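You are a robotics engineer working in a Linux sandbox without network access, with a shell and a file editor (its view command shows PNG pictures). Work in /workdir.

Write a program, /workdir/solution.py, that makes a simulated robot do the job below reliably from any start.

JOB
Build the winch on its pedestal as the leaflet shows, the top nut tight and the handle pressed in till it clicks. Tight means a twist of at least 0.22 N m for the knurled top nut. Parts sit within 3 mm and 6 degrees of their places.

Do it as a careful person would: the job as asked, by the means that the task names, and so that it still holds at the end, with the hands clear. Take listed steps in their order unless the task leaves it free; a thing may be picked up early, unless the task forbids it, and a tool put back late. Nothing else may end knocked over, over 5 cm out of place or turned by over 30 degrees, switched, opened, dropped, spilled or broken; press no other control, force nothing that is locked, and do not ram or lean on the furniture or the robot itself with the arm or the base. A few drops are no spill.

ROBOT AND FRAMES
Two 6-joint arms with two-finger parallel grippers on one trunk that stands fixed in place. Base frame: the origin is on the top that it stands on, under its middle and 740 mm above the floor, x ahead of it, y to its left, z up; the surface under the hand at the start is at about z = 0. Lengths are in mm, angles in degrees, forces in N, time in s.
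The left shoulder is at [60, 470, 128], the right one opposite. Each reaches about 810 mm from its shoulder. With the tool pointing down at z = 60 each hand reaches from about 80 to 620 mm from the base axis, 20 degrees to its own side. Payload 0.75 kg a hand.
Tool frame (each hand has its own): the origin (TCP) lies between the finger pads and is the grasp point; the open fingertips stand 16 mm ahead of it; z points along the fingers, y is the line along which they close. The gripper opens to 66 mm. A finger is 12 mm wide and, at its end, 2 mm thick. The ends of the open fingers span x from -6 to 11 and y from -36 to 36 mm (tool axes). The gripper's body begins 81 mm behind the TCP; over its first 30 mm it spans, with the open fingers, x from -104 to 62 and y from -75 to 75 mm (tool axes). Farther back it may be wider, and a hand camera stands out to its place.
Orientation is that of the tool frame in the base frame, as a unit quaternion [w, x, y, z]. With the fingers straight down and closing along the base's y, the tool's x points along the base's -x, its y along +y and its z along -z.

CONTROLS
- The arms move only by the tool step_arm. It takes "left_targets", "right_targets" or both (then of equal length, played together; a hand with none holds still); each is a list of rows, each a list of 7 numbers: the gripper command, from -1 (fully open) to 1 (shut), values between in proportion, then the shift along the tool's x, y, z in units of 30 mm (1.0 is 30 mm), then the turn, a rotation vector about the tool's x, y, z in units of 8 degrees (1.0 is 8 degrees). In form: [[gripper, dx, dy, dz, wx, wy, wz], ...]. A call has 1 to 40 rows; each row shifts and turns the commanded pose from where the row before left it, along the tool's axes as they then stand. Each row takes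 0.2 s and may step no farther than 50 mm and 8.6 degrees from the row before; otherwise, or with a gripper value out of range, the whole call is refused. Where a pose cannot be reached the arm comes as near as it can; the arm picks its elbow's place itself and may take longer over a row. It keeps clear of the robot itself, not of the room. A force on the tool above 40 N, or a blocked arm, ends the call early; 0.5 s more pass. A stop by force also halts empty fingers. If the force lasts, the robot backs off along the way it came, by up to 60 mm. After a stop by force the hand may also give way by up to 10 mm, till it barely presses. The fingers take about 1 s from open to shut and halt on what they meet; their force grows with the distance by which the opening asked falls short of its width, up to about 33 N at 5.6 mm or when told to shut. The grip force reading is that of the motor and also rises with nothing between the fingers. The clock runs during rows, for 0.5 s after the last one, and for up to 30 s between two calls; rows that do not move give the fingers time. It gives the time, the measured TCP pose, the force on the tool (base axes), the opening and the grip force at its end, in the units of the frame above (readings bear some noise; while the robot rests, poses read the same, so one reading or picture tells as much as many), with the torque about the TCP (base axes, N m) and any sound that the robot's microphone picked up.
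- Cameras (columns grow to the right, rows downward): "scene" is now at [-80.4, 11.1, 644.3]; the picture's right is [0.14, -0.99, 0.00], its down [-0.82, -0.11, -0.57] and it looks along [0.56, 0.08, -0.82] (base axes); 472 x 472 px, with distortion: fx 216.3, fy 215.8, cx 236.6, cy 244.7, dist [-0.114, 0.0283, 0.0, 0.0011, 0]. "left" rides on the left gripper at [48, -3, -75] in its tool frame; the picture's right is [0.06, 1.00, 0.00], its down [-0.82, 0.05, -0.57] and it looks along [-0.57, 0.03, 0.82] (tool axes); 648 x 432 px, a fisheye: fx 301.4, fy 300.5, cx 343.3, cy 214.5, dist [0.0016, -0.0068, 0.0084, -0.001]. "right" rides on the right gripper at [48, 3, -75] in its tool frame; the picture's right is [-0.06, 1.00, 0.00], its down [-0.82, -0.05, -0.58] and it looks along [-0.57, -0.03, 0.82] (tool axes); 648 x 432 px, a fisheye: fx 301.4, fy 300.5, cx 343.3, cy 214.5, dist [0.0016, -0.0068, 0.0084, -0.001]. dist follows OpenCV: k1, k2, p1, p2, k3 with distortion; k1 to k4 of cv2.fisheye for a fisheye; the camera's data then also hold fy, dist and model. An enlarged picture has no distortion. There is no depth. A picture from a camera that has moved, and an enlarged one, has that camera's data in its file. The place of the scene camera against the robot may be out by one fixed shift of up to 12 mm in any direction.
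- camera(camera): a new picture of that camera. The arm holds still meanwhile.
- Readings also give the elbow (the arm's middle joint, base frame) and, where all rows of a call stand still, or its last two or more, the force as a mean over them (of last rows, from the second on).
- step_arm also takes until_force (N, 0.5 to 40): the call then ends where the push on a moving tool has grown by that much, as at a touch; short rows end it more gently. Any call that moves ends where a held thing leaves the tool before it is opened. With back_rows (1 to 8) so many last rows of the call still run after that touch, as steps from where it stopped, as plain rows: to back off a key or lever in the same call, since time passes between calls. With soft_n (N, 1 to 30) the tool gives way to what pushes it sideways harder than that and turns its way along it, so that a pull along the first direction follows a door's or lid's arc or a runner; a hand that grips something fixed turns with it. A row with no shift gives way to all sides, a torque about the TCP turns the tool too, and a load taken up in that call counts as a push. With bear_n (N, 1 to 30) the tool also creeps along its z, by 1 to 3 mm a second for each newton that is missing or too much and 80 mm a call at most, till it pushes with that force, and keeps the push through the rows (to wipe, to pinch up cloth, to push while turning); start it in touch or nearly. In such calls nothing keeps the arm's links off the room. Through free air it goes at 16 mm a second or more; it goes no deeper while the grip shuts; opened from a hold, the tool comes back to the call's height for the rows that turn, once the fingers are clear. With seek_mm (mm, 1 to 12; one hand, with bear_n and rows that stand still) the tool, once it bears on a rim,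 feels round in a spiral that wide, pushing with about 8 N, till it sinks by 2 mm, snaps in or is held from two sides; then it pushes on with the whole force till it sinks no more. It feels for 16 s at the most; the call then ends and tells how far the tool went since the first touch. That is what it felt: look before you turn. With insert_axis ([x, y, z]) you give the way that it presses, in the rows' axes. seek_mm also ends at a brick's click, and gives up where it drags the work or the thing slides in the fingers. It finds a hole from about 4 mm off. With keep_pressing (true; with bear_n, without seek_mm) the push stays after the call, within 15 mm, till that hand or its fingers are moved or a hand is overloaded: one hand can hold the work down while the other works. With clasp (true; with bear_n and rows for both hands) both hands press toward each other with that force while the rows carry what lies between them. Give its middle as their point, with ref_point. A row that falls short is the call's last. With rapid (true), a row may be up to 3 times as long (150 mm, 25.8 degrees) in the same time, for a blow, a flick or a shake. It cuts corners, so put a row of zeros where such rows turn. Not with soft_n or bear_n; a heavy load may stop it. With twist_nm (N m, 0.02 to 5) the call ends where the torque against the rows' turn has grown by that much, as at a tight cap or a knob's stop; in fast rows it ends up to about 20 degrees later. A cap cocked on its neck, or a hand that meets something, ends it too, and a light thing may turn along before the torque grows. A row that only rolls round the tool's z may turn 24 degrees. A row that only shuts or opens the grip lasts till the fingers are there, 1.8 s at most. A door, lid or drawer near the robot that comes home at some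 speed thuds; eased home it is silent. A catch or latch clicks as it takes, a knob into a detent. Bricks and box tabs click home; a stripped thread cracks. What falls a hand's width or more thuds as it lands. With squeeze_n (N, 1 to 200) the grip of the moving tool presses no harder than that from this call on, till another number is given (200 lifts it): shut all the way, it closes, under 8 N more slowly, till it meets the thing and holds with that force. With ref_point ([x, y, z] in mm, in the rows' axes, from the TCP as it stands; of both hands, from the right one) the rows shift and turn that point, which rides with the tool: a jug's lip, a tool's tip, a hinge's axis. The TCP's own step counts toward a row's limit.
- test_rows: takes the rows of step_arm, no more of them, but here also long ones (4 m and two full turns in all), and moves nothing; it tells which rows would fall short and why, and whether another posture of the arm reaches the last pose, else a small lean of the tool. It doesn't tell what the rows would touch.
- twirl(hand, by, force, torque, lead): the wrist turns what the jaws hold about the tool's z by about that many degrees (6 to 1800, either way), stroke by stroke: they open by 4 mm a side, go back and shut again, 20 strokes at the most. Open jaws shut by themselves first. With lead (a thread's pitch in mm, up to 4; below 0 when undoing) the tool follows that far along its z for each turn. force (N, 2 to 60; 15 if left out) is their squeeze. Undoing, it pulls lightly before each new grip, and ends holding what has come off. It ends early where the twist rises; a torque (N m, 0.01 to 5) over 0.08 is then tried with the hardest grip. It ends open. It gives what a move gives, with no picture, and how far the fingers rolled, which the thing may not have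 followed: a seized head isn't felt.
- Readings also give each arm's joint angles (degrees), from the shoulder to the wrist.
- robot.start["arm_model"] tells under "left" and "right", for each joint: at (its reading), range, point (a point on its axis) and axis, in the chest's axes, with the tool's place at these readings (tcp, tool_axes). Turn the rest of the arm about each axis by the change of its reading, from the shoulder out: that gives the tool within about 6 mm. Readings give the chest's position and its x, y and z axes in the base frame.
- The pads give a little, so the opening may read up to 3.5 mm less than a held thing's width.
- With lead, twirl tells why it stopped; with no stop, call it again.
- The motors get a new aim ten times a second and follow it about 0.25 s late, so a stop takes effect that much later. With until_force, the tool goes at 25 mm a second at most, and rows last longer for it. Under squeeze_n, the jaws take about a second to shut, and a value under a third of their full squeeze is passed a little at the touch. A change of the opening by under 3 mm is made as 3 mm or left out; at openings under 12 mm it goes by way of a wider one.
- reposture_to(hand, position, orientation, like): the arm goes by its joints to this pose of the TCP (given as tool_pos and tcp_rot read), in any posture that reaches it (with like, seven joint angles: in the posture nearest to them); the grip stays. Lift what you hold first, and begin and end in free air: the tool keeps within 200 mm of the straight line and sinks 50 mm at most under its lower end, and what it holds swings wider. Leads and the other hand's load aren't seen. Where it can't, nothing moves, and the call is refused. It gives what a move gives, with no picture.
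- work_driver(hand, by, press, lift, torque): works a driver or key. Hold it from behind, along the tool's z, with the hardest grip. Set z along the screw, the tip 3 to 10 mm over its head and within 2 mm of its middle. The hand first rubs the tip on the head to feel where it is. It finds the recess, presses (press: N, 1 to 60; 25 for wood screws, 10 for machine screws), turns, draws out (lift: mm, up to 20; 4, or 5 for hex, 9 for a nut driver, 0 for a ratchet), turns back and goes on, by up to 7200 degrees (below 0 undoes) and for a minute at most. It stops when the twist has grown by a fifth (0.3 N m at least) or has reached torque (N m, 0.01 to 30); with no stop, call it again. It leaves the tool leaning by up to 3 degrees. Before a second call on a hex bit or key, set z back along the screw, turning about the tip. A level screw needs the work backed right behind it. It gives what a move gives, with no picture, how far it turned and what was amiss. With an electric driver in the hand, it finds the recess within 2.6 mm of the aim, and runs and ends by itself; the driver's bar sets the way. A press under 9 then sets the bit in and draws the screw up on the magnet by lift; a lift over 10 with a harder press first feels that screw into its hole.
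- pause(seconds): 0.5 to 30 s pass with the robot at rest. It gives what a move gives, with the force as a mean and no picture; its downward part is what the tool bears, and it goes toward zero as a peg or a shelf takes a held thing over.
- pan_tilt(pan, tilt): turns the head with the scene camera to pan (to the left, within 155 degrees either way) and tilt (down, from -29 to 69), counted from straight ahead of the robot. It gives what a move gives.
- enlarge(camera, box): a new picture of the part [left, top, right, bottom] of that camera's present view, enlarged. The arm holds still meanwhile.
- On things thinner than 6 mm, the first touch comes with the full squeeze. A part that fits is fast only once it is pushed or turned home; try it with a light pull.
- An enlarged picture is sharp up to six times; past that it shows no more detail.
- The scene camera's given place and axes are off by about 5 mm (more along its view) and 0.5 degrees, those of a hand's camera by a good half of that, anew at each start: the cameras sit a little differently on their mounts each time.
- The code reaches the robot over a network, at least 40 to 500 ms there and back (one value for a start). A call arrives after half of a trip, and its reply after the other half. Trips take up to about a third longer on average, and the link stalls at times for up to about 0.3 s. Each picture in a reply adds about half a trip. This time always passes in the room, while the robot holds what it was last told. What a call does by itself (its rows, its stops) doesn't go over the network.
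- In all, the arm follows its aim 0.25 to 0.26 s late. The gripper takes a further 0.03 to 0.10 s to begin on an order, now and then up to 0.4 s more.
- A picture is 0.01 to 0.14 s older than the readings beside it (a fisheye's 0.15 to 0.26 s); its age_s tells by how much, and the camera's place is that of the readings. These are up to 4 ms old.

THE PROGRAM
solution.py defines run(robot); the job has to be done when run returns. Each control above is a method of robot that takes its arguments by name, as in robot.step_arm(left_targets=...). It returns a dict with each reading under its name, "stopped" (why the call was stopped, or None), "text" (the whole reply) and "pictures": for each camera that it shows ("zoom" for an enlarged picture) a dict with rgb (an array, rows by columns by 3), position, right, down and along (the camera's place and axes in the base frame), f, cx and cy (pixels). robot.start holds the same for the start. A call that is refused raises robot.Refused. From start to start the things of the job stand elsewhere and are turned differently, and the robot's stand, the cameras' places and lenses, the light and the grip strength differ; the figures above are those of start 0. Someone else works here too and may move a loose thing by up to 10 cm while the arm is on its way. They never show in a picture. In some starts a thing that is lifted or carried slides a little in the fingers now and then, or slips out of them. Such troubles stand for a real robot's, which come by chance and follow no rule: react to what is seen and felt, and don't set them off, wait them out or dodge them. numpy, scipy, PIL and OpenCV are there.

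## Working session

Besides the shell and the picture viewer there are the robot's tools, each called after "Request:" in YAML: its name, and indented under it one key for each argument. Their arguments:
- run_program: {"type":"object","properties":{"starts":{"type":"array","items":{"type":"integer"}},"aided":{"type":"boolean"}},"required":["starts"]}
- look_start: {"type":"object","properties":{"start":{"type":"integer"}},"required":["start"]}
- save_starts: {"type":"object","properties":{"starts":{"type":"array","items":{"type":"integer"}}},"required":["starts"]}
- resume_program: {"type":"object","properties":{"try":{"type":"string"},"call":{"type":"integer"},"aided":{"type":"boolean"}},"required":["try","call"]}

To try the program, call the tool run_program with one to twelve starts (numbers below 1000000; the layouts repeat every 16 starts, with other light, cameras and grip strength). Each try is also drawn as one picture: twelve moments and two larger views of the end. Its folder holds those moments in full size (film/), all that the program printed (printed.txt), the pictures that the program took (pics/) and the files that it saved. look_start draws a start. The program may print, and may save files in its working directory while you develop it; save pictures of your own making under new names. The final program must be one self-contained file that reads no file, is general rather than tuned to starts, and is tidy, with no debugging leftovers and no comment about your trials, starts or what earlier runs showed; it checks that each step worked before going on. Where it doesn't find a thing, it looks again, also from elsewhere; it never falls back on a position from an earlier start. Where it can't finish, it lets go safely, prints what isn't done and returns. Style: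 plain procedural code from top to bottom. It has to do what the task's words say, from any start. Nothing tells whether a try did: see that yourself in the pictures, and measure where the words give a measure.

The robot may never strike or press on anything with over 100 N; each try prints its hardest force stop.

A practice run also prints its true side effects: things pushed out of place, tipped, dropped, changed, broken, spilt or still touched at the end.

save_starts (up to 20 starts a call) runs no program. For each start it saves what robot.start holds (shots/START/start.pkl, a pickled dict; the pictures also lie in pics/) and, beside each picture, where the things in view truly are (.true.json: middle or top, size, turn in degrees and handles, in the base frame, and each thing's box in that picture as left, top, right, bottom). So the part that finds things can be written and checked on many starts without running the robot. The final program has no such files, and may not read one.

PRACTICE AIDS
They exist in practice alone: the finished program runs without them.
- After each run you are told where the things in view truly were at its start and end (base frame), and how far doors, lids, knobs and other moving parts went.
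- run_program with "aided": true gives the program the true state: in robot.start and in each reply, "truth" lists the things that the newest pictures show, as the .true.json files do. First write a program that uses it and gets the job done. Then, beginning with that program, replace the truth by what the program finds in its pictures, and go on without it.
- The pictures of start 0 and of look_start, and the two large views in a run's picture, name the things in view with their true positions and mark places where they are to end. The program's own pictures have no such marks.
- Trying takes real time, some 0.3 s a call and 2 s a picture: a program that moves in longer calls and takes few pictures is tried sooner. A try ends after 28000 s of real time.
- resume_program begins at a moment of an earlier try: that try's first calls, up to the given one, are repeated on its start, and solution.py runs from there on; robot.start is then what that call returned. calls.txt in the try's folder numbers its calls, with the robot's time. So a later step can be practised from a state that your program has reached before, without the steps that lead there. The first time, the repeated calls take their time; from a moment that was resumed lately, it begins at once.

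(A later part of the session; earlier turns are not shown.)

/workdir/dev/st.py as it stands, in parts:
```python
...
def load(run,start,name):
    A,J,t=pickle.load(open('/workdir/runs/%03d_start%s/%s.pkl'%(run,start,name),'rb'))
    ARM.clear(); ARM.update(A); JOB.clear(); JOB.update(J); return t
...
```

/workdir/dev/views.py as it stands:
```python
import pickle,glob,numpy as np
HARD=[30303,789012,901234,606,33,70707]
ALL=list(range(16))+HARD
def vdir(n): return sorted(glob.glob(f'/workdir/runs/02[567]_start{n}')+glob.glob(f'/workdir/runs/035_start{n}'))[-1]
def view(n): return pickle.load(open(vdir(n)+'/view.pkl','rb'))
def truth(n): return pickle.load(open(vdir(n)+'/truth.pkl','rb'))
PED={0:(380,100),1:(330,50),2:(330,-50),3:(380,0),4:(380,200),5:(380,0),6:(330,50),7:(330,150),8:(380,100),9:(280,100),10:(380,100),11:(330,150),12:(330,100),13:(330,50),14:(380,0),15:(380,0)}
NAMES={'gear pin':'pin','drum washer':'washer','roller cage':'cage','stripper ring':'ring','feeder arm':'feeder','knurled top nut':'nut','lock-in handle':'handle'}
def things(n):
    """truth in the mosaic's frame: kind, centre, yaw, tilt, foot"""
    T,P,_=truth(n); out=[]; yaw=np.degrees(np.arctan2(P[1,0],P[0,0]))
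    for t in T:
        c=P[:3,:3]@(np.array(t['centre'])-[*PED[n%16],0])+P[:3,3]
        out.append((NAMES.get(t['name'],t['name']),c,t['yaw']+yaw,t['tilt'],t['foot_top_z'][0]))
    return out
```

```bash
cd /workdir && df -h /workdir | tail -1; du -sh runs; python - <<'E'
import pickle,json,glob
V,T=pickle.load(open('runs/041_start14/views.pkl','rb'))
for t in T[:2]+T[8:9]: print(t)
E
grep -n "PED" dev/views.py | head -3; grep -h "left the tool" -r runs/040_start4/printed.txt runs/040_start4/log.txt | head -3; grep -n "STOPPED" runs/040_start*/log.txt | head -8 | cut -c1-200; sed -n '/^def wake_up/,$p' src/50_calibrate.py
```

```text
/dev/vda        252G  9.1G   73G  12% /
7.0G	runs
{'name': 'gear pin', 'centre': [501.0, 93.0, 4.0], 'size': [8.0, 8.0, 30.0], 'yaw': 170.0, 'tilt': 90, 'foot_top_z': [-1.0, 9.0]}
{'name': 'gear', 'centre': [527.0, -77.0, 6.0], 'size': [32.0, 32.0, 12.0], 'yaw': -149.0, 'tilt': 0, 'foot_top_z': [0.0, 12.0]}
{'name': 'drum washer', 'centre': [495.0, -304.0, 15.0], 'size': [50.0, 50.0, 5.0], 'yaw': -90.0, 'tilt': 0, 'foot_top_z': [12.0, 17.0]}
7:PED={0:(380,100),1:(330,50),2:(330,-50),3:(380,0),4:(380,200),5:(380,0),6:(330,50),7:(330,150),8:(380,100),9:(280,100),10:(380,100),11:(330,150),12:(330,100),13:(330,50),14:(380,0),15:(380,0)}
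13:        c=P[:3,:3]@(np.array(t['centre'])-[*PED[n%16],0])+P[:3,3]
[ 456  414 p97] STOPPED right stopped in row 14 (right hand): the held thing left the tool; the commanded pose is now the measured one
[ 497  436 p111] STOPPED left stopped in row 6 (left hand): the held thing left the tool; the commanded pose is now the measured one
runs/040_start0/log.txt:775:[1169  719 p148] STOPPED left stopped in row 6 (left hand): the held thing left the tool; the commanded pose is now the measured one
runs/040_start10/log.txt:794:[ 785  579 p159] STOPPED right stopped in row 4 (right hand): the held thing left the tool; the commanded pose is now the measured one
runs/040_start11/log.txt:664:[ 842  578 p123] STOPPED right stopped in row 9 (right hand): the held thing left the tool; the commanded pose is now the measured one
runs/040_start4/log.txt:590:[ 456  414 p97] STOPPED right stopped in row 14 (right hand): the held thing left the tool; the commanded pose is now the measured one
runs/040_start4/log.txt:611:[ 497  436 p111] STOPPED left stopped in row 6 (left hand): the held thing left the tool; the commanded pose is now the measured one
runs/040_start4/log.txt:991:[1874  999 p215] STOPPED left stopped in row 16 (left hand): the torque grew by the amount asked; the commanded pose is now the measured one
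runs/040_start4/log.txt:997:[1899 1009 p216] STOPPED left stopped in row 3 (left hand): the torque grew by the amount asked; the commanded pose is now the measured one
runs/040_start6/log.txt:1000:[2244 1129 p212] STOPPED left stopped in row 22 (left hand): the torque grew by the amount asked; the commanded pose is now the measured one
def wake_up(robot):
    JOB.clear()
    JOB.update(robot=robot, lens=robot.start['pictures'], fixtures=[], furniture={}, unknown=[], tried=[], clicked=False,
               things=[dict(kind=step['kind'], state='lost', pose=np.eye(4)) for step in STEPS])
    JOB['not there'] = []
    for h in HANDS:
        ARM[h] = dict(errors=np.zeros(15), knowledge=np.diag(ERROR_SPREAD ** -2.0), sightings=[], grip=-1.0,
                      thing=None, load=None, weight=0, bias=np.zeros(6), adrift=True, eye_doubt=7)
    take_readings(robot.start)
    for h, arm in ARM.items():
        arm['mount'] = arm['eye'] = inv(arm['tool']) @ given_pose(JOB['lens'][h])
        arm['aim'] = arm['q'] + droop(h, arm['q'])[0]
```

```bash
cd /workdir; ls; wc -l src/*.py; cat src/00_head.py src/10_geometry.py src/20_arm.py
```

```text
build.py
dev
pics
runs
shots
solution.py
src
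start0
t
v
   154 src/00_head.py
    69 src/10_geometry.py
   199 src/20_arm.py
   172 src/30_paths.py
   199 src/40_vision.py
   162 src/50_calibrate.py
    39 src/55_pedestal.py
   230 src/60_parts.py
   258 src/65_survey.py
   236 src/70_plan.py
   401 src/80_handle.py
    77 src/90_run.py
  2196 total
"""Builds the self-tailing winch on its pedestal, part by part as the leaflet shows."""
import itertools
import re

import cv2
import numpy as np
from numpy.linalg import inv, norm
from scipy.optimize import least_squares
from scipy.spatial.distance import cdist
from scipy.spatial.transform import Rotation
from debug import *  #D

# ---------------------------------------------------------------- the robot
HANDS = ('left', 'right')
OTHER = {'left': 'right', 'right': 'left'}
SHOULDER = {'left': np.array([60., 470, 128]), 'right': np.array([60., -470, 128])}
TURN_SIGN = {'left': -1, 'right': 1}
UPPER_ARM, FOREARM, HAND_LENGTH = (60, 0, 300), 300, 200
JOINT_RANGE = np.array([[-60, -100, 16, -150, 14, -174], [150, 68, 176, 150, 125, 174]])
PARK_POSTURE = np.array([5., -35, 108, 0, 100, 0])
MAST = [[-45, 0, 0, 0, 0, 65, 700], [0, 0, 0, 0, 0, 58, 40]]
HEAD_POSES = ((0, 58), (15, 52), (-15, 52))
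JOINT_SETS = np.array(list(itertools.product((0, 1), repeat=6)))[1:]
FREE_AIR = 28
ESCAPE_STEPS = np.array([12 * np.array(step) / norm(step) for step in itertools.product((-1, 0, 1), (-1, 0, 1), (0, 1))
                         if any(step)])
# The joints give under weight: the links' weights (kg), each joint's softness, and its play, unloaded and per degree of sag.
LINK_WEIGHTS = (0.24, 0.3, 0.67)
SOFTNESS = np.array([0, 0.137, 0.0865, 0.42, 0.324, 0])
PLAY = np.array([[0.26, 0.06, 0.27, 0.13, 0.12, 0.22], [0, 0.47, 0.3, 0.05, 0, 0]])
JITTER = np.array([0.08, 0.1, 0.12, 0.12, 0.15, 0.15])
# How far the six joint readings, the shoulder's place and the camera's seat may be out.
ERROR_SPREAD = np.array([3.] * 6 + [12, 12, 5] + [5] * 3 + [1.2] * 3)
MAP_SCALE, VIEW_REACH = 1.5, 330
WORK_AREA = [(-50, -570, 0), (780, -570, 0), (780, 700, 0), (-50, 700, 0)]
LOOKOUTS = np.array([(x, y) for y, xs in zip((470, 200, -70, -340), [(140, 350, 560), (560, 350, 140)] * 2) for x in xs])
FAINTEST_EDGE = 0.004
SEARCH_PATTERN = [(0, 0)] * 2 + [(r * np.cos(a), r * np.sin(a)) for r, n in ((1.3, 6), (2.6, 10))
                                 for a in np.arange(n) * 2 * np.pi / n]

# The gripping face of a finger (x, z in the hand's frame), whose end is at z = 16.
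PAD = np.array([(-1.9, 16), (8.1, 16), (13, 0), (-7.6, 0)])

# ---------------------------------------------------------------- the pedestal, from the foot of its post
POST_TOP, BOSS_TOP, POCKET_TOP = 183.1, 37.3, 38
BOSSES = ((0, 35), (0, -35))
BASE_POCKETS = ((29.9, 22.1, 141), (-29.9, -22.1, -39))
DRUM_POCKETS = ((0, 26, 180), (0, -26, 0))

# ---------------------------------------------------------------- the parts, each from the middle of its foot
# section: the cut (radius, height) through a round part, over its top from the inside to the outside.
# width: across the fingers.  bite: how far the fingers reach down over the top.  leans: of the hand, camera side up.
# turns: the hand's headings against the part.  alike: the turn after which the part looks the same (0: any).
SMALL_LEANS = (35, 40, 30, -30, -40)
ALL_LEANS = (0, 10, -10, 20, -20, 30, -30, 40, -40, 45, -45, 50, -50, 60, -60, 70, -70)
RING_LEANS = (40, 25, 10, 0, -15, -30, -40)
KINDS = {
    'pedestal': dict(section=[(0, 120), (8.39, 120), (8.39, 181.6), (9.65, POST_TOP), (13.73, POST_TOP), (14.95, 181.6),
                              (14.95, 50), (18, 50), (18, 25), (61.9, 25), (61.9, 20)], alike=180),
    'pin': dict(section=[(0, 30), (3, 30), (4, 29), (4, 1)], width=8, bite=10, leans=SMALL_LEANS),
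    'gear': dict(section=[(4.25, 0), (4.25, 12), (16, 12), (16, 0)], width=31.5, bite=8, leans=SMALL_LEANS,
                 turns=(11.25,), alike=22.5),
    'pawl': dict(section=[(0, 14), (8.5, 14), (8.5, 0)], width=17, bite=6.5, leans=SMALL_LEANS, turns=(90, -90), alike=360),
    'washer': dict(section=[(15.25, 1), (15.25, 4), (16.25, 5), (24.45, 5), (24.95, 4.5), (24.95, 0.5)], width=50, bite=7,
                   leans=(45,) + RING_LEANS),
    'cage': dict(section=[(15.35, 1), (15.35, 23), (16.35, 24), (20.5, 24), (21, 23.5), (21, 0.5)], width=42, bite=13,
                 leans=(45,) + RING_LEANS),
    'spacer': dict(section=[(15.3, 1), (15.3, 9), (16.3, 10), (19.95, 10), (20.45, 9.5), (20.45, 0.5)], width=41, bite=7,
                   leans=(45,) + RING_LEANS),
    'drum': dict(section=[(21.3, 31), (21.3, 89), (22.3, 90), (39, 90), (39, 86), (31, 83), (28, 79), (28, 48), (30, 45),
                          (57, 33.5), (59.9, 29.5), (59.9, 0)], width=56, bite=30, leans=(-80,),
                 turns=range(0, 180, 15), alike=180, over='cage', weight=0.5),
    'deep jaw': dict(section=[(15.3, 22), (15.3, 33), (16.3, 34), (21, 34), (22, 33), (22, 24), (42, 19), (42, 0)],
                     width=44, bite=7.5, leans=RING_LEANS),
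    'ring': dict(section=[(22.3, 1), (22.3, 8), (23.3, 9), (26.95, 9), (27.45, 8.5), (27.45, 0.5)], width=55, bite=6.5,
                 leans=RING_LEANS),
    'flat jaw': dict(section=[(15.3, 1), (15.3, 14), (16.3, 15), (21, 15), (22, 14), (22, 6.3), (42, 4.5), (42, 1)],
                     width=44, bite=6.5, leans=RING_LEANS),
    'feeder': dict(section=[(15.25, 1), (15.25, 8), (16.25, 9), (22.45, 9), (22.95, 8.5), (22.95, 0.5)], width=46, bite=6.5,
                   leans=RING_LEANS, turns=(0, 25, -25, 50, -50, 180, 155, -155, 130, -130), alike=360),
    'nut': dict(section=[(15.3, 1), (15.3, 11), (16.3, 12), (24.45, 12), (25, 11.5), (25, 0.5)], width=50.5, bite=8,
                leans=(0, -8, -15, 15, -25, 25, -40)),
    'spindle': dict(section=[(0, 104), (8.6, 104), (8.6, 121), (9.6, 122), (11.95, 122), (12.45, 121.5), (12.45, 100),
                             (8, 100), (8, 1)], width=25, bite=13, leans=(-20, -40, 0, 20, 40, 45, -50), over='nut',
                    weight=0.2),
    'handle': dict(section=[(0, 30), (12, 30), (16, 26), (16, 14), (8.3, 14), (8.3, 1), (7, -0.4)], width=19.5, bite=15,
                   leans=(0, -12, 15, -25, 30, -40, 45, -55, 60), turns=(0, 180), alike=360, over='spindle', weight=0.3),
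    'knob': dict(section=[(0, 122), (9, 122), (16, 116), (13.3, 106), (15.5, 79), (14, 43)]),
}
EITHER_WAY_UP = ('pin', 'gear', 'pawl', 'washer', 'cage', 'spacer', 'ring', 'nut')
# The handle's bar from the head to the knob (x, half width, underside, top), and where along it its weight lies.
BAR = np.array([(13, 11, 16, 28), (178, 8.5, 29, 41)])
KNOB, BALANCE, BAR_THICKNESS = 192, 128, 13
PAWL_TOP = [(-8, 1.55), (-6, 3.63), (-2.85, 3.63), (7.25, 1.47)]
PAWL_SIDE = [(-8.5, 1.7), (-6.2, 4), (-2.8, 4), (8.5, 1.6)]
POCKET_RIMS = ([(-10, 2.5), (-6.7, 5.5), (-2.6, 5.5), (10, 2.9)], [(-11.2, 3), (-7.2, 6.7), (-2.5, 6.7), (11.2, 3.8)])

# ---------------------------------------------------------------- how things look
# A colour is its tones less those of the mat round about, and how much they vary.
COLOURS = {
    'steel': ((0.2, 0.29, 0.02), (0.35, 0.11, 0.09)), 'white': ((0.3, 0.28, 0.02), (0.2, 0.1, 0.07)),
    'black': ((-0.2, 0.27, 0), (0.22, 0.1, 0.07)), 'brass': ((0, 0.5, 0.34), (0.35, 0.15, 0.12)),
    'yellow': ((0.1, 0.33, 0.39), (0.25, 0.13, 0.13)), 'blue': ((0, -0.04, -0.24), (0.3, 0.15, 0.1)),
    'red': ((-0.1, 1, 0.03), (0.4, 0.3, 0.15)), 'wood': ((0.2, 0.38, 0.17), (0.25, 0.1, 0.07)),
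    'not mat': ((0, 0, 0), (0.4, 0.1, 0.1)),
}
# The colour of a part, and rings (radius, height) on which it shows from above.
PAINT = {
    'drum': ('steel', (31, 90), (52, 36)), 'deep jaw': ('black', (36, 21), (19, 34)), 'flat jaw': ('black', (36, 5), (19, 15)),
    'cage': ('black', (18, 24)), 'ring': ('yellow', (25, 9)), 'nut': ('brass', (20, 12)), 'gear': ('brass', (9, 12)),
    'washer': ('white', (20, 5)), 'spacer': ('blue', (18, 10)), 'feeder': ('steel', (19, 9)), 'pin': ('steel', (2, 30)),
    'pawl': ('steel',), 'spindle': ('steel',),
}
# The holders and the leaflet as obstacles (see block), and how parts rest in the rack (y, z, roll).
FURNITURE = {
    'rack': [[0, -46, 0, 27, 69, 0, 19], [0, -152, 0, 27, 39, 0, 6], [0, -146, 0, 27, 3, 0, 12], [0, -169, 0, 27, 3, 0, 12],
             [0, 0, 0, 0, 0, 16, 40]],
    'stand': [[0, 0, 0, 0, 0, 21, 22], [0, 0, 0, 23, 23, 0, 4], [0, 85, 0, 12, 70, 0, 5], [0, 158, 0, 12, 9, 0, 34]],
    'leaflet': [[100 + z / 4, 0, 0, 100 - z / 4, 210, 0, z + 15] for z in range(0, 265, 20)],
}
IN_RACK = {'washer': [(-159, 12, 0), (-141, 11.5, -18), (-177, 11.5, 18)], 'spindle': [(0, 4, 0)]}
BIGGEST_FIRST = (['leaflet'], ['rack'], ['drum'], ['handle'], ['stand'], ['spindle', 'deep jaw', 'flat jaw'],
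                 ['cage', 'ring', 'nut', 'gear', 'washer', 'spacer', 'feeder'], ['pawl', 'pin'])

# ---------------------------------------------------------------- the leaflet's steps
# The part, what carries it, its seat there (x, y, z, turn), and the heights over the seat at which it is clear of
# the work, at which its close fit begins, and at which it may be let go.
DROPS = (2, 10, 20, 35, 50)
STEPS = [dict(zip(('kind', 'on', 'seat', 'clear', 'entry', 'release'), row)) for row in [
    *[('pin', 'pedestal', (x, y, 25, 0), 12.3, 12.3, (1,)) for x, y in BOSSES],
    *[('gear', 'pedestal', (x, y, BOSS_TOP, 0), 17.7, 17.7, (1,)) for x, y in BOSSES],
    *[('pawl', 'pedestal', (x, y, POCKET_TOP - 5, turn), 5, 5, (1,)) for x, y, turn in BASE_POCKETS],
    *[(kind, 'pedestal', (0, 0, z, 0), POST_TOP - z, POST_TOP - z, DROPS)
      for kind, z in (('washer', 52), ('cage', 57), ('spacer', 81), ('cage', 91))],
    ('drum', 'pedestal', (0, 0, 27, 90), 156, 58, (1,)),
    *[('pawl', 'drum', (x, y, 94, turn), 5, 5, (1,)) for x, y, turn in DRUM_POCKETS],
    ('deep jaw', 'pedestal', (0, 0, 117, 0), 66, 45, DROPS[:2]),
    ('ring', 'pedestal', (0, 0, 141, 0), 42, 10, (2, 5)),
    ('flat jaw', 'pedestal', (0, 0, 151, 0), 32, 32, (1,)),
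    ('feeder', 'pedestal', (0, 0, 166, 180), 17, 17, (1,)),
    ('nut', 'pedestal', (0, 0, 181, 0), 2, 2, (0,)),
    ('spindle', 'pedestal', (0, 0, 84, 0), 99, 99, (1,)),
    ('handle', 'pedestal', (0, 0, 192, -90), 14, 14, (2,)),
]]

THREAD_LEAD, NUT_TIGHT, NUT_TWIST = 2, 175, 0.35

ARM, JOB = {}, {}


class Trouble(Exception):
    """A step did not work."""


# ---------------------------------------------------------------- geometry
# Poses are 4 x 4 matrices (or stacks of them), lengths mm, angles degrees.

def about(axis, degrees):
    """The turn about the x, y or z axis (0, 1, 2)."""
    a = np.radians(degrees)
    i, j = (axis + 1) % 3, (axis + 2) % 3
    m = np.zeros(np.shape(a) + (4, 4))
    m[..., axis, axis] = m[..., 3, 3] = 1
    m[..., i, i] = m[..., j, j] = np.cos(a)
    m[..., j, i], m[..., i, j] = np.sin(a), -np.sin(a)
    return m


def shift(x, y, z):
    m = np.tile(np.eye(4), np.broadcast(x, y, z).shape + (1, 1))
    m[..., 0, 3], m[..., 1, 3], m[..., 2, 3] = x, y, z
    return m


def pose(six):
    """The pose of a shift and a rotation vector."""
    m = np.eye(4)
    m[:3, 3] = six[:3]
    m[:3, :3] = cv2.Rodrigues(np.radians(np.asarray(six[3:], float)))[0]
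    return m


def six_of(m):
    return np.r_[m[:3, 3], Rotation.from_matrix(m[:3, :3]).as_rotvec(degrees=True)]


def carry(m, points):
    """Points taken through a pose."""
    points = np.asarray(points, float)
    moved = points @ np.swapaxes(m[..., :3, :3], -1, -2)
    return moved + (m[..., :3, 3] if points.ndim == 1 else m[..., None, :3, 3])


def nudged(m, six, point=(0, 0, 0)):
    """A pose shifted, and turned about a point of its own, along the outer axes."""
    centre = carry(m, point)
    return shift(*centre) @ pose(six) @ shift(*-centre) @ m


def gap(a, b, point=(0, 0, 0)):
    """The nudge that takes pose a to pose b."""
    return np.r_[carry(b, point) - carry(a, point), six_of(b @ inv(a))[3:]]


def wrap(degrees):
    return (degrees + 180) % 360 - 180


def heading(v):
    return np.degrees(np.arctan2(v[..., 1], v[..., 0]))


def lean_of(m):
    """How far a pose's z axis is from upright."""
    return np.degrees(np.arccos(np.clip(m[..., 2, 2], -1, 1)))


def slopes(function, x, step=0.01):
    """A function's value and its derivatives."""
    value = function(x)
    return value, np.stack([(function(x + d) - value) / step for d in step * np.eye(len(x))], -1)


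# ---------------------------------------------------------------- the arms' kinematics

def chain(h, q):
    """The elbow, wrist and tool frames at joint angles q."""
    q = np.asarray(q, float)
    s = TURN_SIGN[h]
    elbow = shift(*SHOULDER[h]) @ about(2, s * q[..., 0]) @ about(1, q[..., 1]) @ shift(*UPPER_ARM)
    wrist = elbow @ about(1, q[..., 2]) @ shift(0, 0, FOREARM)
    tool = wrist @ about(2, s * q[..., 3]) @ about(1, q[..., 4]) @ about(2, s * q[..., 5])
    return elbow, wrist, tool @ shift(0, 0, HAND_LENGTH)


def solve_chain(h, tool):
    """The joint angles of a tool frame; not-a-number beyond the reach."""
    s = TURN_SIGN[h]
    w = tool[..., :3, 3] - HAND_LENGTH * tool[..., :3, 2] - SHOULDER[h]
    upper, offset = norm(UPPER_ARM), np.degrees(np.arctan2(UPPER_ARM[0], UPPER_ARM[2]))
    d = norm(w, axis=-1)
    with np.errstate(invalid='ignore'):
        at_shoulder = np.degrees(np.arccos((upper ** 2 + d ** 2 - FOREARM ** 2) / (2 * upper * d)))
        at_elbow = np.degrees(np.arccos((upper ** 2 + FOREARM ** 2 - d ** 2) / (2 * upper * FOREARM)))
    lift = np.degrees(np.arccos(w[..., 2] / d)) - at_shoulder - offset
    bend = 180 - at_elbow + offset
    m = about(1, -lift - bend) @ about(2, -heading(w)) @ tool
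    return np.stack([s * heading(w), lift, bend, s * heading(m[..., :2, 2]), lean_of(m),
                     s * heading(m[..., 2, :2] * [-1, 1])], -1)


def camera_pose(h, q, errors=None):
    """Where a hand's camera truly is at the joint readings q."""
    e = ARM[h]['errors'] if errors is None else errors
    return shift(*e[6:9]) @ chain(h, q + e[:6])[2] @ ARM[h]['mount'] @ pose(e[9:])


def hand_pose(h, q=None):
    """Where the fingers truly are, now or at the joint readings q."""
    return camera_pose(h, ARM[h]['q'] if q is None else q) @ inv(ARM[h]['eye'])


def joints_for(h, hand):
    """The joint readings at which the fingers truly are at this pose."""
    e = ARM[h]['errors']
    tool = shift(*-e[6:9]) @ hand @ ARM[h]['eye'] @ inv(ARM[h]['mount'] @ pose(e[9:]))
    return solve_chain(h, tool) - e[:6]


def joint_room(q):
    """The degrees left to the nearest joint limit, or till the wrist is over the shoulder; below zero out of reach."""
    lift, bend = np.radians(q[..., 1]), np.radians(q[..., 2])
    outward = UPPER_ARM[0] * np.cos(lift) + UPPER_ARM[2] * np.sin(lift) + FOREARM * np.sin(lift + bend)
    room = np.minimum(q - JOINT_RANGE[0], JOINT_RANGE[1] - q).min(-1)
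    return np.nan_to_num(np.minimum(room, (outward - 70) / 4), nan=-90)


def droop(h, q):
    """How far each joint's command lies from its reading at rest, and the friction's play about that."""
    elbow, wrist, tool = chain(h, q + np.eye(7, 6, -1))
    heights = [elbow[:, 2, 3], wrist[:, 2, 3], carry(tool, (-15, 0, -105))[:, 2], carry(tool, (3, 0, 15))[:, 2]]
    energy = np.r_[LINK_WEIGHTS, ARM[h]['weight']] @ heights
    sag = SOFTNESS * (energy[1:] - energy[0])
    return sag, PLAY[0] + PLAY[1] * abs(sag)


# ---------------------------------------------------------------- moving

def take_readings(reply):
    JOB['clicked'] |= bool(re.search('heard:.*(click|snap)', reply['text']))
    for h, arm in ARM.items():
        tool = shift(*reply[h + '_tool_pos'])
        tool[:3, :3] = Rotation.from_quat(np.roll(reply[h + '_tcp_rot'], -1)).as_matrix()
        arm['q'] = solve_chain(h, tool)
        if joint_room(arm['q']) < -20:
            arm['q'] = np.delete(reply[h + '_joint angles'], 2)
        arm['tool'] = tool
        arm['width'], arm['force'] = reply[h + '_grip_width'], np.array(reply[h + '_force'])
        arm['reply'] = reply  #D


def play(h, aims, **options):
    """Commands a list of joint angles, one a row. Returns why the arm stopped, or None."""
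    arm = ARM[h]
    for first in range(0, len(aims), 40):
        part = [arm['aim']] + list(aims[first:first + 40])
        tools = chain(h, part)[2]
        steps = [six_of(inv(a) @ b) / [30, 30, 30, 8, 8, 8] for a, b in zip(tools, tools[1:])]
        rows = [[arm['grip']] + np.where(abs(step) < 1e-9, 0, step).tolist() for step in steps]
        reply = JOB['robot'].step_arm(**{h + '_targets': rows}, **options)
        arm['aim'] = part[-1]
        take_readings(reply)
        note_call(h, reply)  #D
        stopped = reply['stopped'] or ('out of reach' if 'out of reach' in reply['text'] else None)
        if stopped:
            arm['aim'], arm['adrift'] = arm['q'] + droop(h, arm['q'])[0], True
        if arm['thing'] and ('left the tool' in reply['text'] or arm['width'] < 3):
            kind = arm['thing']['kind']
            part_with(h, pose_of(arm['thing']), 'lost')
            raise Trouble('the %s slipped out' % kind)
        if stopped:
            return stopped
    return None


def spaced(h, way, pace=1.0):
    """Rows along a way of joint angles, each within what a row may step."""
    way = np.array(way)
    fine = np.vstack([way[:1]] + [np.linspace(a, b, 13)[1:] for a, b in zip(way, way[1:])])
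    tools = chain(h, fine)[2]
    far = norm(np.diff(tools[:, :3, 3], axis=0), axis=1)
    turned = np.degrees(norm(np.diff(tools[:, :3, :3], axis=0), axis=(1, 2))) / np.sqrt(2)
    cost = np.max([far / 42, turned / 7.5, abs(np.diff(fine, axis=0)).max(1) / 12], 0) / pace
    total = np.r_[0, np.cumsum(cost + 1e-9)]
    marks = np.linspace(0, total[-1], int(total[-1]) + 2)[1:]
    return list(np.stack([np.interp(marks, total, column) for column in fine.T], 1))


def follow(h, way, pace=1.0, wait=2, **options):
    """Leads the joints' readings along a way, allowing for sag and friction. At the end each joint is aimed at the
    middle of its play, where it does not creep."""
    arm = ARM[h]
    bias = np.clip(arm['bias'], -1, 1)
    aims, last = [arm['aim']], arm['q']
    for q in way:
        sag, slack = droop(h, q)
        aims.append(q + sag + bias + slack * np.clip((q - last) / 0.3, -1, 1))
        last = q
    stopped = play(h, spaced(h, aims, pace) + aims[-1:] * wait + [last + sag + bias], **options)
    lag = aims[-1] - arm['q'] - sag
    arm['bias'] = bias / 2 if stopped else np.clip(bias, lag - slack, lag + slack)
    return stopped


def line(h, start, goal):
    """The joint readings along a straight move of the hand."""
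    change = gap(start, goal)
    count = 1 + int(max(norm(change[:3]) / 12, norm(change[3:]) / 5))
    return joints_for(h, np.array([nudged(start, change * k / count) for k in range(1, count + 1)]))


def glide(h, goal, pace=0.5, wait=2):
    way = line(h, hand_pose(h), goal)
    if joint_room(way).min() < -3:
        raise Trouble('the %s arm cannot reach' % h)
    return follow(h, way, pace, wait)


def creep(h, goal, point, tolerance):
    """One small correction toward a hand pose. Friction and the motors' jitter make every joint that moves
    miss a little, so only those move that are worth it; the others are aimed at the middle of their play."""
    arm = ARM[h]
    q = arm['q']
    sag, slack = droop(h, q)
    miss, effect = slopes(lambda x: gap(goal, hand_pose(h, x), point) / tolerance, q)
    best = None
    for moving in JOINT_SETS:
        part = effect * moving
        change = -np.linalg.solve(part.T @ part + 0.3 * np.eye(6), part.T @ miss)
        cost = norm(miss + effect @ change) ** 2 + norm(part * JITTER) ** 2
        if best is None or cost < best[0]:
            best = cost, change
    rest = q + best[1] + sag + arm['bias']
    aim = rest + slack * np.sign(best[1].round(4))
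    stopped = play(h, spaced(h, [arm['aim'], aim], 0.25) + [aim] * 2 + [rest])
    lag, moved = aim - arm['q'] - sag, arm['q'] - q
    bias = np.where(abs(moved) > 0.08, 0.5 * (arm['bias'] + lag - slack * np.sign(moved)), arm['bias'])
    arm['bias'] = np.clip(bias, lag - slack, lag + slack)
    note_creep(h, best[1], moved, arm['bias'])  #D
    return stopped


def settle(h, goal, point=(0, 0, 0), across=0.5, up=1.0, turn=0.8, tries=12):
    """Brings a point of the hand to its place at this pose. Tells whether it got within the tolerances."""
    tolerance = np.array([across, across, up, turn, turn, turn])
    for attempt in range(tries + 1):
        miss = gap(goal, hand_pose(h), point) / tolerance
        note_settle(h, attempt, miss * tolerance)  #D
        if max(norm(miss[:2]), abs(miss[2:]).max()) < 1 + 0.6 * attempt / tries:
            return True
        if attempt == tries or creep(h, goal, point, tolerance):
            return False


def set_fingers(h, width):
    """Opens the fingers to a width; at 0 they shut on what is between them."""
    arm = ARM[h]
    grip = float(np.clip(1 - width / 33, -1, 1))
    if grip != arm['grip']:
        arm['grip'] = grip
        play(h, [arm['aim']] * 2)


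def reposture(h, q):
    """Goes by the robot's own joint move, after which the commanded pose is known exactly."""
    tool = chain(h, q)[2]
    take_readings(JOB['robot'].reposture_to(
        hand=h, position=tool[:3, 3].tolist(), like=np.insert(q, 2, 0).tolist(),
        orientation=np.roll(Rotation.from_matrix(tool[:3, :3]).as_quat(), 1).tolist()))
    ARM[h].update(aim=np.array(q, float), adrift=False)
```

```bash
cd /workdir; cat src/70_plan.py
```

```text
# ---------------------------------------------------------------- choosing grips

def grip_pose(kind, lean, turn, side=0):
    """The hand's pose in a part's frame: the camera side toward the heading turn, the fingers leaning that way, and
    the middle of as much pad as reaches over the part on the part's axis. The handle's bar may be taken from a side."""
    hand = about(1, -lean) @ about(0, 180)
    if kind == 'drum':
        return shift(0, 0, 59) @ about(2, turn) @ hand @ shift(-3, 0, -7)
    if kind == 'knob':
        return shift(KNOB, 0, 74) @ about(2, turn) @ hand @ shift(-3, 0, -9.5)
    u, v = (w.ravel() for w in np.meshgrid(np.linspace(0, 1, 21), np.linspace(0, 1, 33)))
    pad = np.c_[(1 - u) * (1 - v), u * (1 - v), u * v, (1 - u) * v] @ PAD
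    pad = carry(hand, np.insert(pad, 1, 0, axis=1))
    lowest, bite = pad[:, 2].min(), KINDS[kind]['bite']
    middle = np.average(pad[:, 0], weights=(pad[:, 2] < lowest + bite) * (1 - v))
    top = shift(*grip_point(kind))
    if kind == 'handle':
        top = top @ about(1, -4.5) @ about(0, side) @ shift(0, 0, 6.5)
    return top @ about(2, turn) @ shift(-middle, 0, -bite - lowest) @ hand


def new_grip(at, width, dislike, skews=(0,)):
    """A grip: the hand's pose on the part, the part's width there, how much less it is liked than the best, and by how
    much the part may lie askew to it, for the shutting fingers to turn."""
    return dict(grip=at, width=width, opening=min(width + 11 + max(skews) / 6, 66), dislike=dislike, skews=skews)


def grips_for(kind, leans=None):
    """The grips with which a kind of part is put in."""
    shape = KINDS[kind]
    leans = leans or shape['leans']
    grips = [new_grip(grip_pose(kind, lean, turn, side), BAR_THICKNESS if side else shape['width'],
                      leans.index(lean) * min(0.5, 4 / len(leans)))
             for lean in leans for turn in shape.get('turns', (0,)) for side in ((0, 90, -90) if kind == 'handle' else (0,))]
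    if kind == 'handle':
        hand, knob = hand_balls(shape['width'] + 11), part_balls(kind)[-6:]
        grips = [grip for grip in grips if (cdist(knob[:, :3], carry(grip['grip'], hand[:, :3])) - hand[:, 3]).min() > 25]
    return grips


def grips_to_move(kind):
    """The grips with which a kind of part can be carried to a better place."""
    grips = grips_for(kind, None if kind == 'drum' else ALL_LEANS)
    if kind == 'gear':
        return [dict(grip, skews=(0, -7.5, 7.5)) for grip in grips]
    if kind == 'pawl':
        grips += [new_grip(shift(-3, 0, 0) @ grip_pose(kind, lean, turn), 8, 1 + abs(lean) / 20, (0, -15, 15, -30, 30))
                  for lean in ALL_LEANS for turn in (0, 180)]
    if kind == 'handle':
        grips += [new_grip(grip_pose('knob', lean, side * (90 + askew)), 30, 2)
                  for lean in range(-135, 136, 15) for side in (-1, 1) for askew in (0, -15, 15, -30, 30)]
    return grips


def shunned(h, grip):
    """How much less a grip is liked for having failed at this step."""
    return 6 * sum(h == plan['hand'] and np.allclose(grip['grip'], plan['grip']) for plan in JOB['tried'])


def backed_off(kind, hand, distance):
    """A gripping pose drawn back along the way by which the fingers come and go."""
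    if kind in ('drum', 'handle'):
        return hand @ shift(0, 0, -distance * (1.5 if kind == 'drum' else 1))
    return shift(0, 0, distance) @ hand


def lift_for(kind):
    return {'spindle': 55, 'handle': 35}.get(kind, 25)


def ease(h, hands, width, obstacles, theirs=()):
    """How well an arm does at each row of hand poses: by the clearance and the joints' room, or below zero."""
    q = joints_for(h, hands)
    room = np.minimum(joint_room(q), (q[..., 2] - 22) / 2).min(1)
    score = np.full(len(q), -99.0)
    ok = (np.nan_to_num(room, nan=-1) > 2) & (np.ptp(q, axis=1).max(1) < 90)
    if ok.any():
        clear = clearance(h, q[ok].reshape(-1, 6), width, obstacles, tips=4, theirs=theirs).reshape(ok.sum(), -1).min(1)
        score[ok] = np.where(clear > 4, np.minimum(clear, 12) + np.interp(room[ok], (2, 6, 20), (0, 2.5, 5)), clear - 50)
    return score


def less(score, dislike):
    """Scores lowered, yet so that what can be done stays above zero."""
    return np.where(score > 0, np.maximum(score - dislike, 0.1), score)


def best_of(plans):
    return max(filter(None, plans), key=lambda plan: plan['score'], default=None)


def gripping(thing, at, grip):
    """The hand's pose for a grip on a part at this pose, raised a little where the fingers' ends would meet what the
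    part lies on."""
    hands = at @ grip['grip']
    ends = carry(hands, [(x, side * grip['opening'] / 2, z) for x, z in PAD[:2] for side in (-1, 1)])
    apart = distances(np.insert(ends, 3, 0, axis=-1), all_obstacles(thing)).min(-1)
    return shift(0, 0, np.clip(0.8 - apart, 0, 4)) @ hands


def pick_option(h, thing, at, grip):
    """The best way to take a part that lies at this pose with a given grip: the score, and the turn into a like
    pose that the part has to be given in thought."""
    kind = thing['kind']
    turns, skews = (v.ravel() for v in np.meshgrid(like_turns(kind, 10), grip['skews']))
    spins = about(2, turns + skews)
    if toppled(kind, at) and kind in EITHER_WAY_UP:
        spins, skews = np.vstack([spins, upturned(kind) @ spins]), np.tile(skews, 2)
    hands = gripping(thing, at @ spins, grip)
    way = [backed_off(kind, hands, d) for d in (0, 15, 35)] + [shift(0, 0, lift_for(kind)) @ hands]
    score = less(ease(h, np.stack(way, 1), grip['opening'], all_obstacles(thing)), abs(skews) / 12 + 8 * abs(hands[:, 2, 1]))
    return score.max(), spins[score.argmax()]


def built(kind):
    """The topmost part of a kind on the pedestal."""
    return max((thing for thing in [JOB['base']] + JOB['things'] if thing['kind'] == kind and thing['state'] == 'built'),
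               key=lambda thing: thing['pose'][2, 3])


def seat_of(step):
    x, y, z, turn = step['seat']
    return built(step['on'])['pose'] @ shift(x, y, z) @ about(2, turn)


def press_option(h, thing, at, holder_q):
    """The best pose, and its score, in which an arm's shut fingers stand on the head of the handle at this pose
    while the other arm holds its bar."""
    leans, turns = (v.ravel() for v in np.meshgrid((0, 15, -15, 30, -30, 42), np.arange(0, 360, 20)))
    hands = at @ shift(0, 0, height_of('handle')) @ about(2, turns) @ about(1, -leans) @ about(0, 180) @ shift(-3, 0, -16)
    obstacles = all_obstacles(thing) + [b for b in part_blocks('handle', at) if norm(b[:2] - at[:2, 3]) > 40]
    score = ease(h, np.stack([shift(0, 0, z) @ hands for z in (0, 30)], 1), 0, obstacles,
                 arm_balls(OTHER[h], holder_q[None], 20)[0]) - abs(leans) / 8
    return score.max(), hands[score.argmax()]


def place_option(h, thing, step, grip):
    """The best way to put a part in with a given grip: the score, the turn on its seat, and how high to let go."""
    kind = thing['kind']
    obstacles = all_obstacles(thing)
    spins = np.arange(-180, 180, 15) if kind == 'handle' else like_turns(kind)
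    seats = seat_of(step) @ about(2, spins)
    hands = seats @ grip['grip']
    score, release = np.full(len(hands), -99.0), np.zeros(len(hands))
    for height in step['release']:
        todo = np.flatnonzero(score < 0)
        if len(todo):
            way = [shift(0, 0, z) @ hands[todo] for z in np.linspace(height, step['clear'] + 14, 2 + int(step['clear'] / 30))]
            way.append(backed_off(kind, way[0], 25))
            score[todo] = ease(h, np.stack(way, 1), grip['width'] + 6, obstacles)
            release[todo] = height
    for k in np.flatnonzero(score > 0) if kind == 'handle' else ():
        pressing = press_option(OTHER[h], thing, seats[k], joints_for(h, hands[k]))[0]
        score[k] = max(score[k] + pressing - abs(spins[k]) / 30, 1) if pressing > 0 else -1
    score = less(score, 0.2 * release)
    return score.max(), spins[score.argmax()], release[score.argmax()]


def place_options(thing, step):
    """All the ways in which a hand can put a part in."""
    options = []
    for h, grip in itertools.product(HANDS, grips_for(thing['kind'])):
        score, spin, release = place_option(h, thing, step, grip)
        if score > 0:
            options.append(dict(grip, hand=h, score=score - grip['dislike'] - shunned(h, grip), seat_spin=spin, release=release))
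    return options


def direct_plan(thing, at, places):
    """The best way to take a part from this pose and put it in with one and the same grip."""
    picks = [(place, *pick_option(place['hand'], thing, at, place)) for place in places]
    return best_of(dict(place, thing=thing, score=place['score'] + score, ease=score, spin=spin)
                   for place, score, spin in picks if score > 0)


def takings_of(thing):
    """All the ways in which a hand can take a part from where it lies, the best first."""
    picks = [(h, grip, *pick_option(h, thing, thing['pose'], grip)) for grip in grips_to_move(thing['kind']) for h in HANDS]
    return sorted((dict(grip, thing=thing, hand=h, spin=spin, ease=score, score=score - grip['dislike'] - shunned(h, grip))
                   for h, grip, score, spin in picks if score > 0), key=lambda taking: -taking['score'])


def free_places(thing):
    """Resting poses for a part in the open, those within easy reach of both hands first."""
    kind = thing['kind']
    rests = about(2, np.arange(0, KINDS[kind].get('alike', 1), 45))
    if kind == 'handle':
        rests = np.vstack([rests @ shift(-BALANCE, 0, 16) @ about(0, roll) for roll in (90, -90) if roll * thing['pose'][2, 1] > -45])
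    x, y, way = (v.ravel() for v in np.meshgrid(range(140, 520, 25), range(-300, 480, 25), range(len(rests))))
    poses, balls = shift(x, y, 0) @ rests[way], part_balls(kind)[::2]
    high = np.insert(carry(shift(0, 0, 1e4) @ poses, balls[:, :3]), 3, balls[:, 3], axis=2)
    free = distances(high, [b[:6] + [2e4] for b in all_obstacles(thing)]).min(1)
    merit = np.minimum(free, 70) - 0.25 * np.max([norm(np.c_[x, y] - SHOULDER[h][:2], axis=1) for h in HANDS], 0)
    order, chosen = np.argsort(-merit, kind='stable'), []
    for k in order[free[order] > 12]:
        if len(chosen) < 25 * len(rests) and all(np.hypot(x[k] - x[j], y[k] - y[j]) > 45 or way[k] != way[j] for j in chosen):
            chosen.append(k)
    return poses[chosen]


def relay_plan(thing, takings, places):
    """The best way to set a part down where a hand can take it again and put it in."""
    plans = []
    for at in free_places(thing) if takings else ():
        onward = direct_plan(thing, at, places)
        for taking in takings if onward else ():
            score, spin = pick_option(taking['hand'], thing, at, dict(taking, skews=(0,)))
            if score > 0:
                plans.append(dict(taking, score=2 * taking['score'] + score + onward['score'], relay=at @ spin))
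                break
        if len(plans) >= 8:
            break
    return best_of(plans)


def stroke_plan(thing, angle):
    """The grip with which a built part can be turned farthest toward an angle in one stroke, and how far."""
    kind, plans = thing['kind'], []
    spins = np.sign(angle) * np.arange(0, 360, 10)
    wanted = int(np.ceil(min(abs(angle), 130) / 10))
    for h, grip in itertools.product(HANDS, grips_for(kind)[:1 if kind == 'drum' else None]):
        hands = thing['pose'] @ about(2, spins) @ grip['grip']
        score = ease(h, np.stack([hands, backed_off(kind, hands, 25)], 1), grip['opening'], all_obstacles(thing))
        q = joints_for(h, hands)
        score[(abs(q - np.roll(q, 1, 0)).max(1) > 28) | (abs(q[:, 5]) > 160)] = -1
        for start in range(36 if kind in ('drum', 'nut') else 1):
            ahead = np.minimum.accumulate(np.roll(score, -start)[:wanted + 1])
            count = (ahead > 0).sum() - 1
            if count > 0:
                plans.append(dict(grip, hand=h, score=3 * count + ahead[count] - grip['dislike'] - shunned(h, grip),
                                  spin=about(2, spins[start]), angle=np.sign(angle) * min(abs(angle), 10 * count)))
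    if not plans:
        raise Trouble('no way to turn the %s' % kind)
    return best_of(plans)
```

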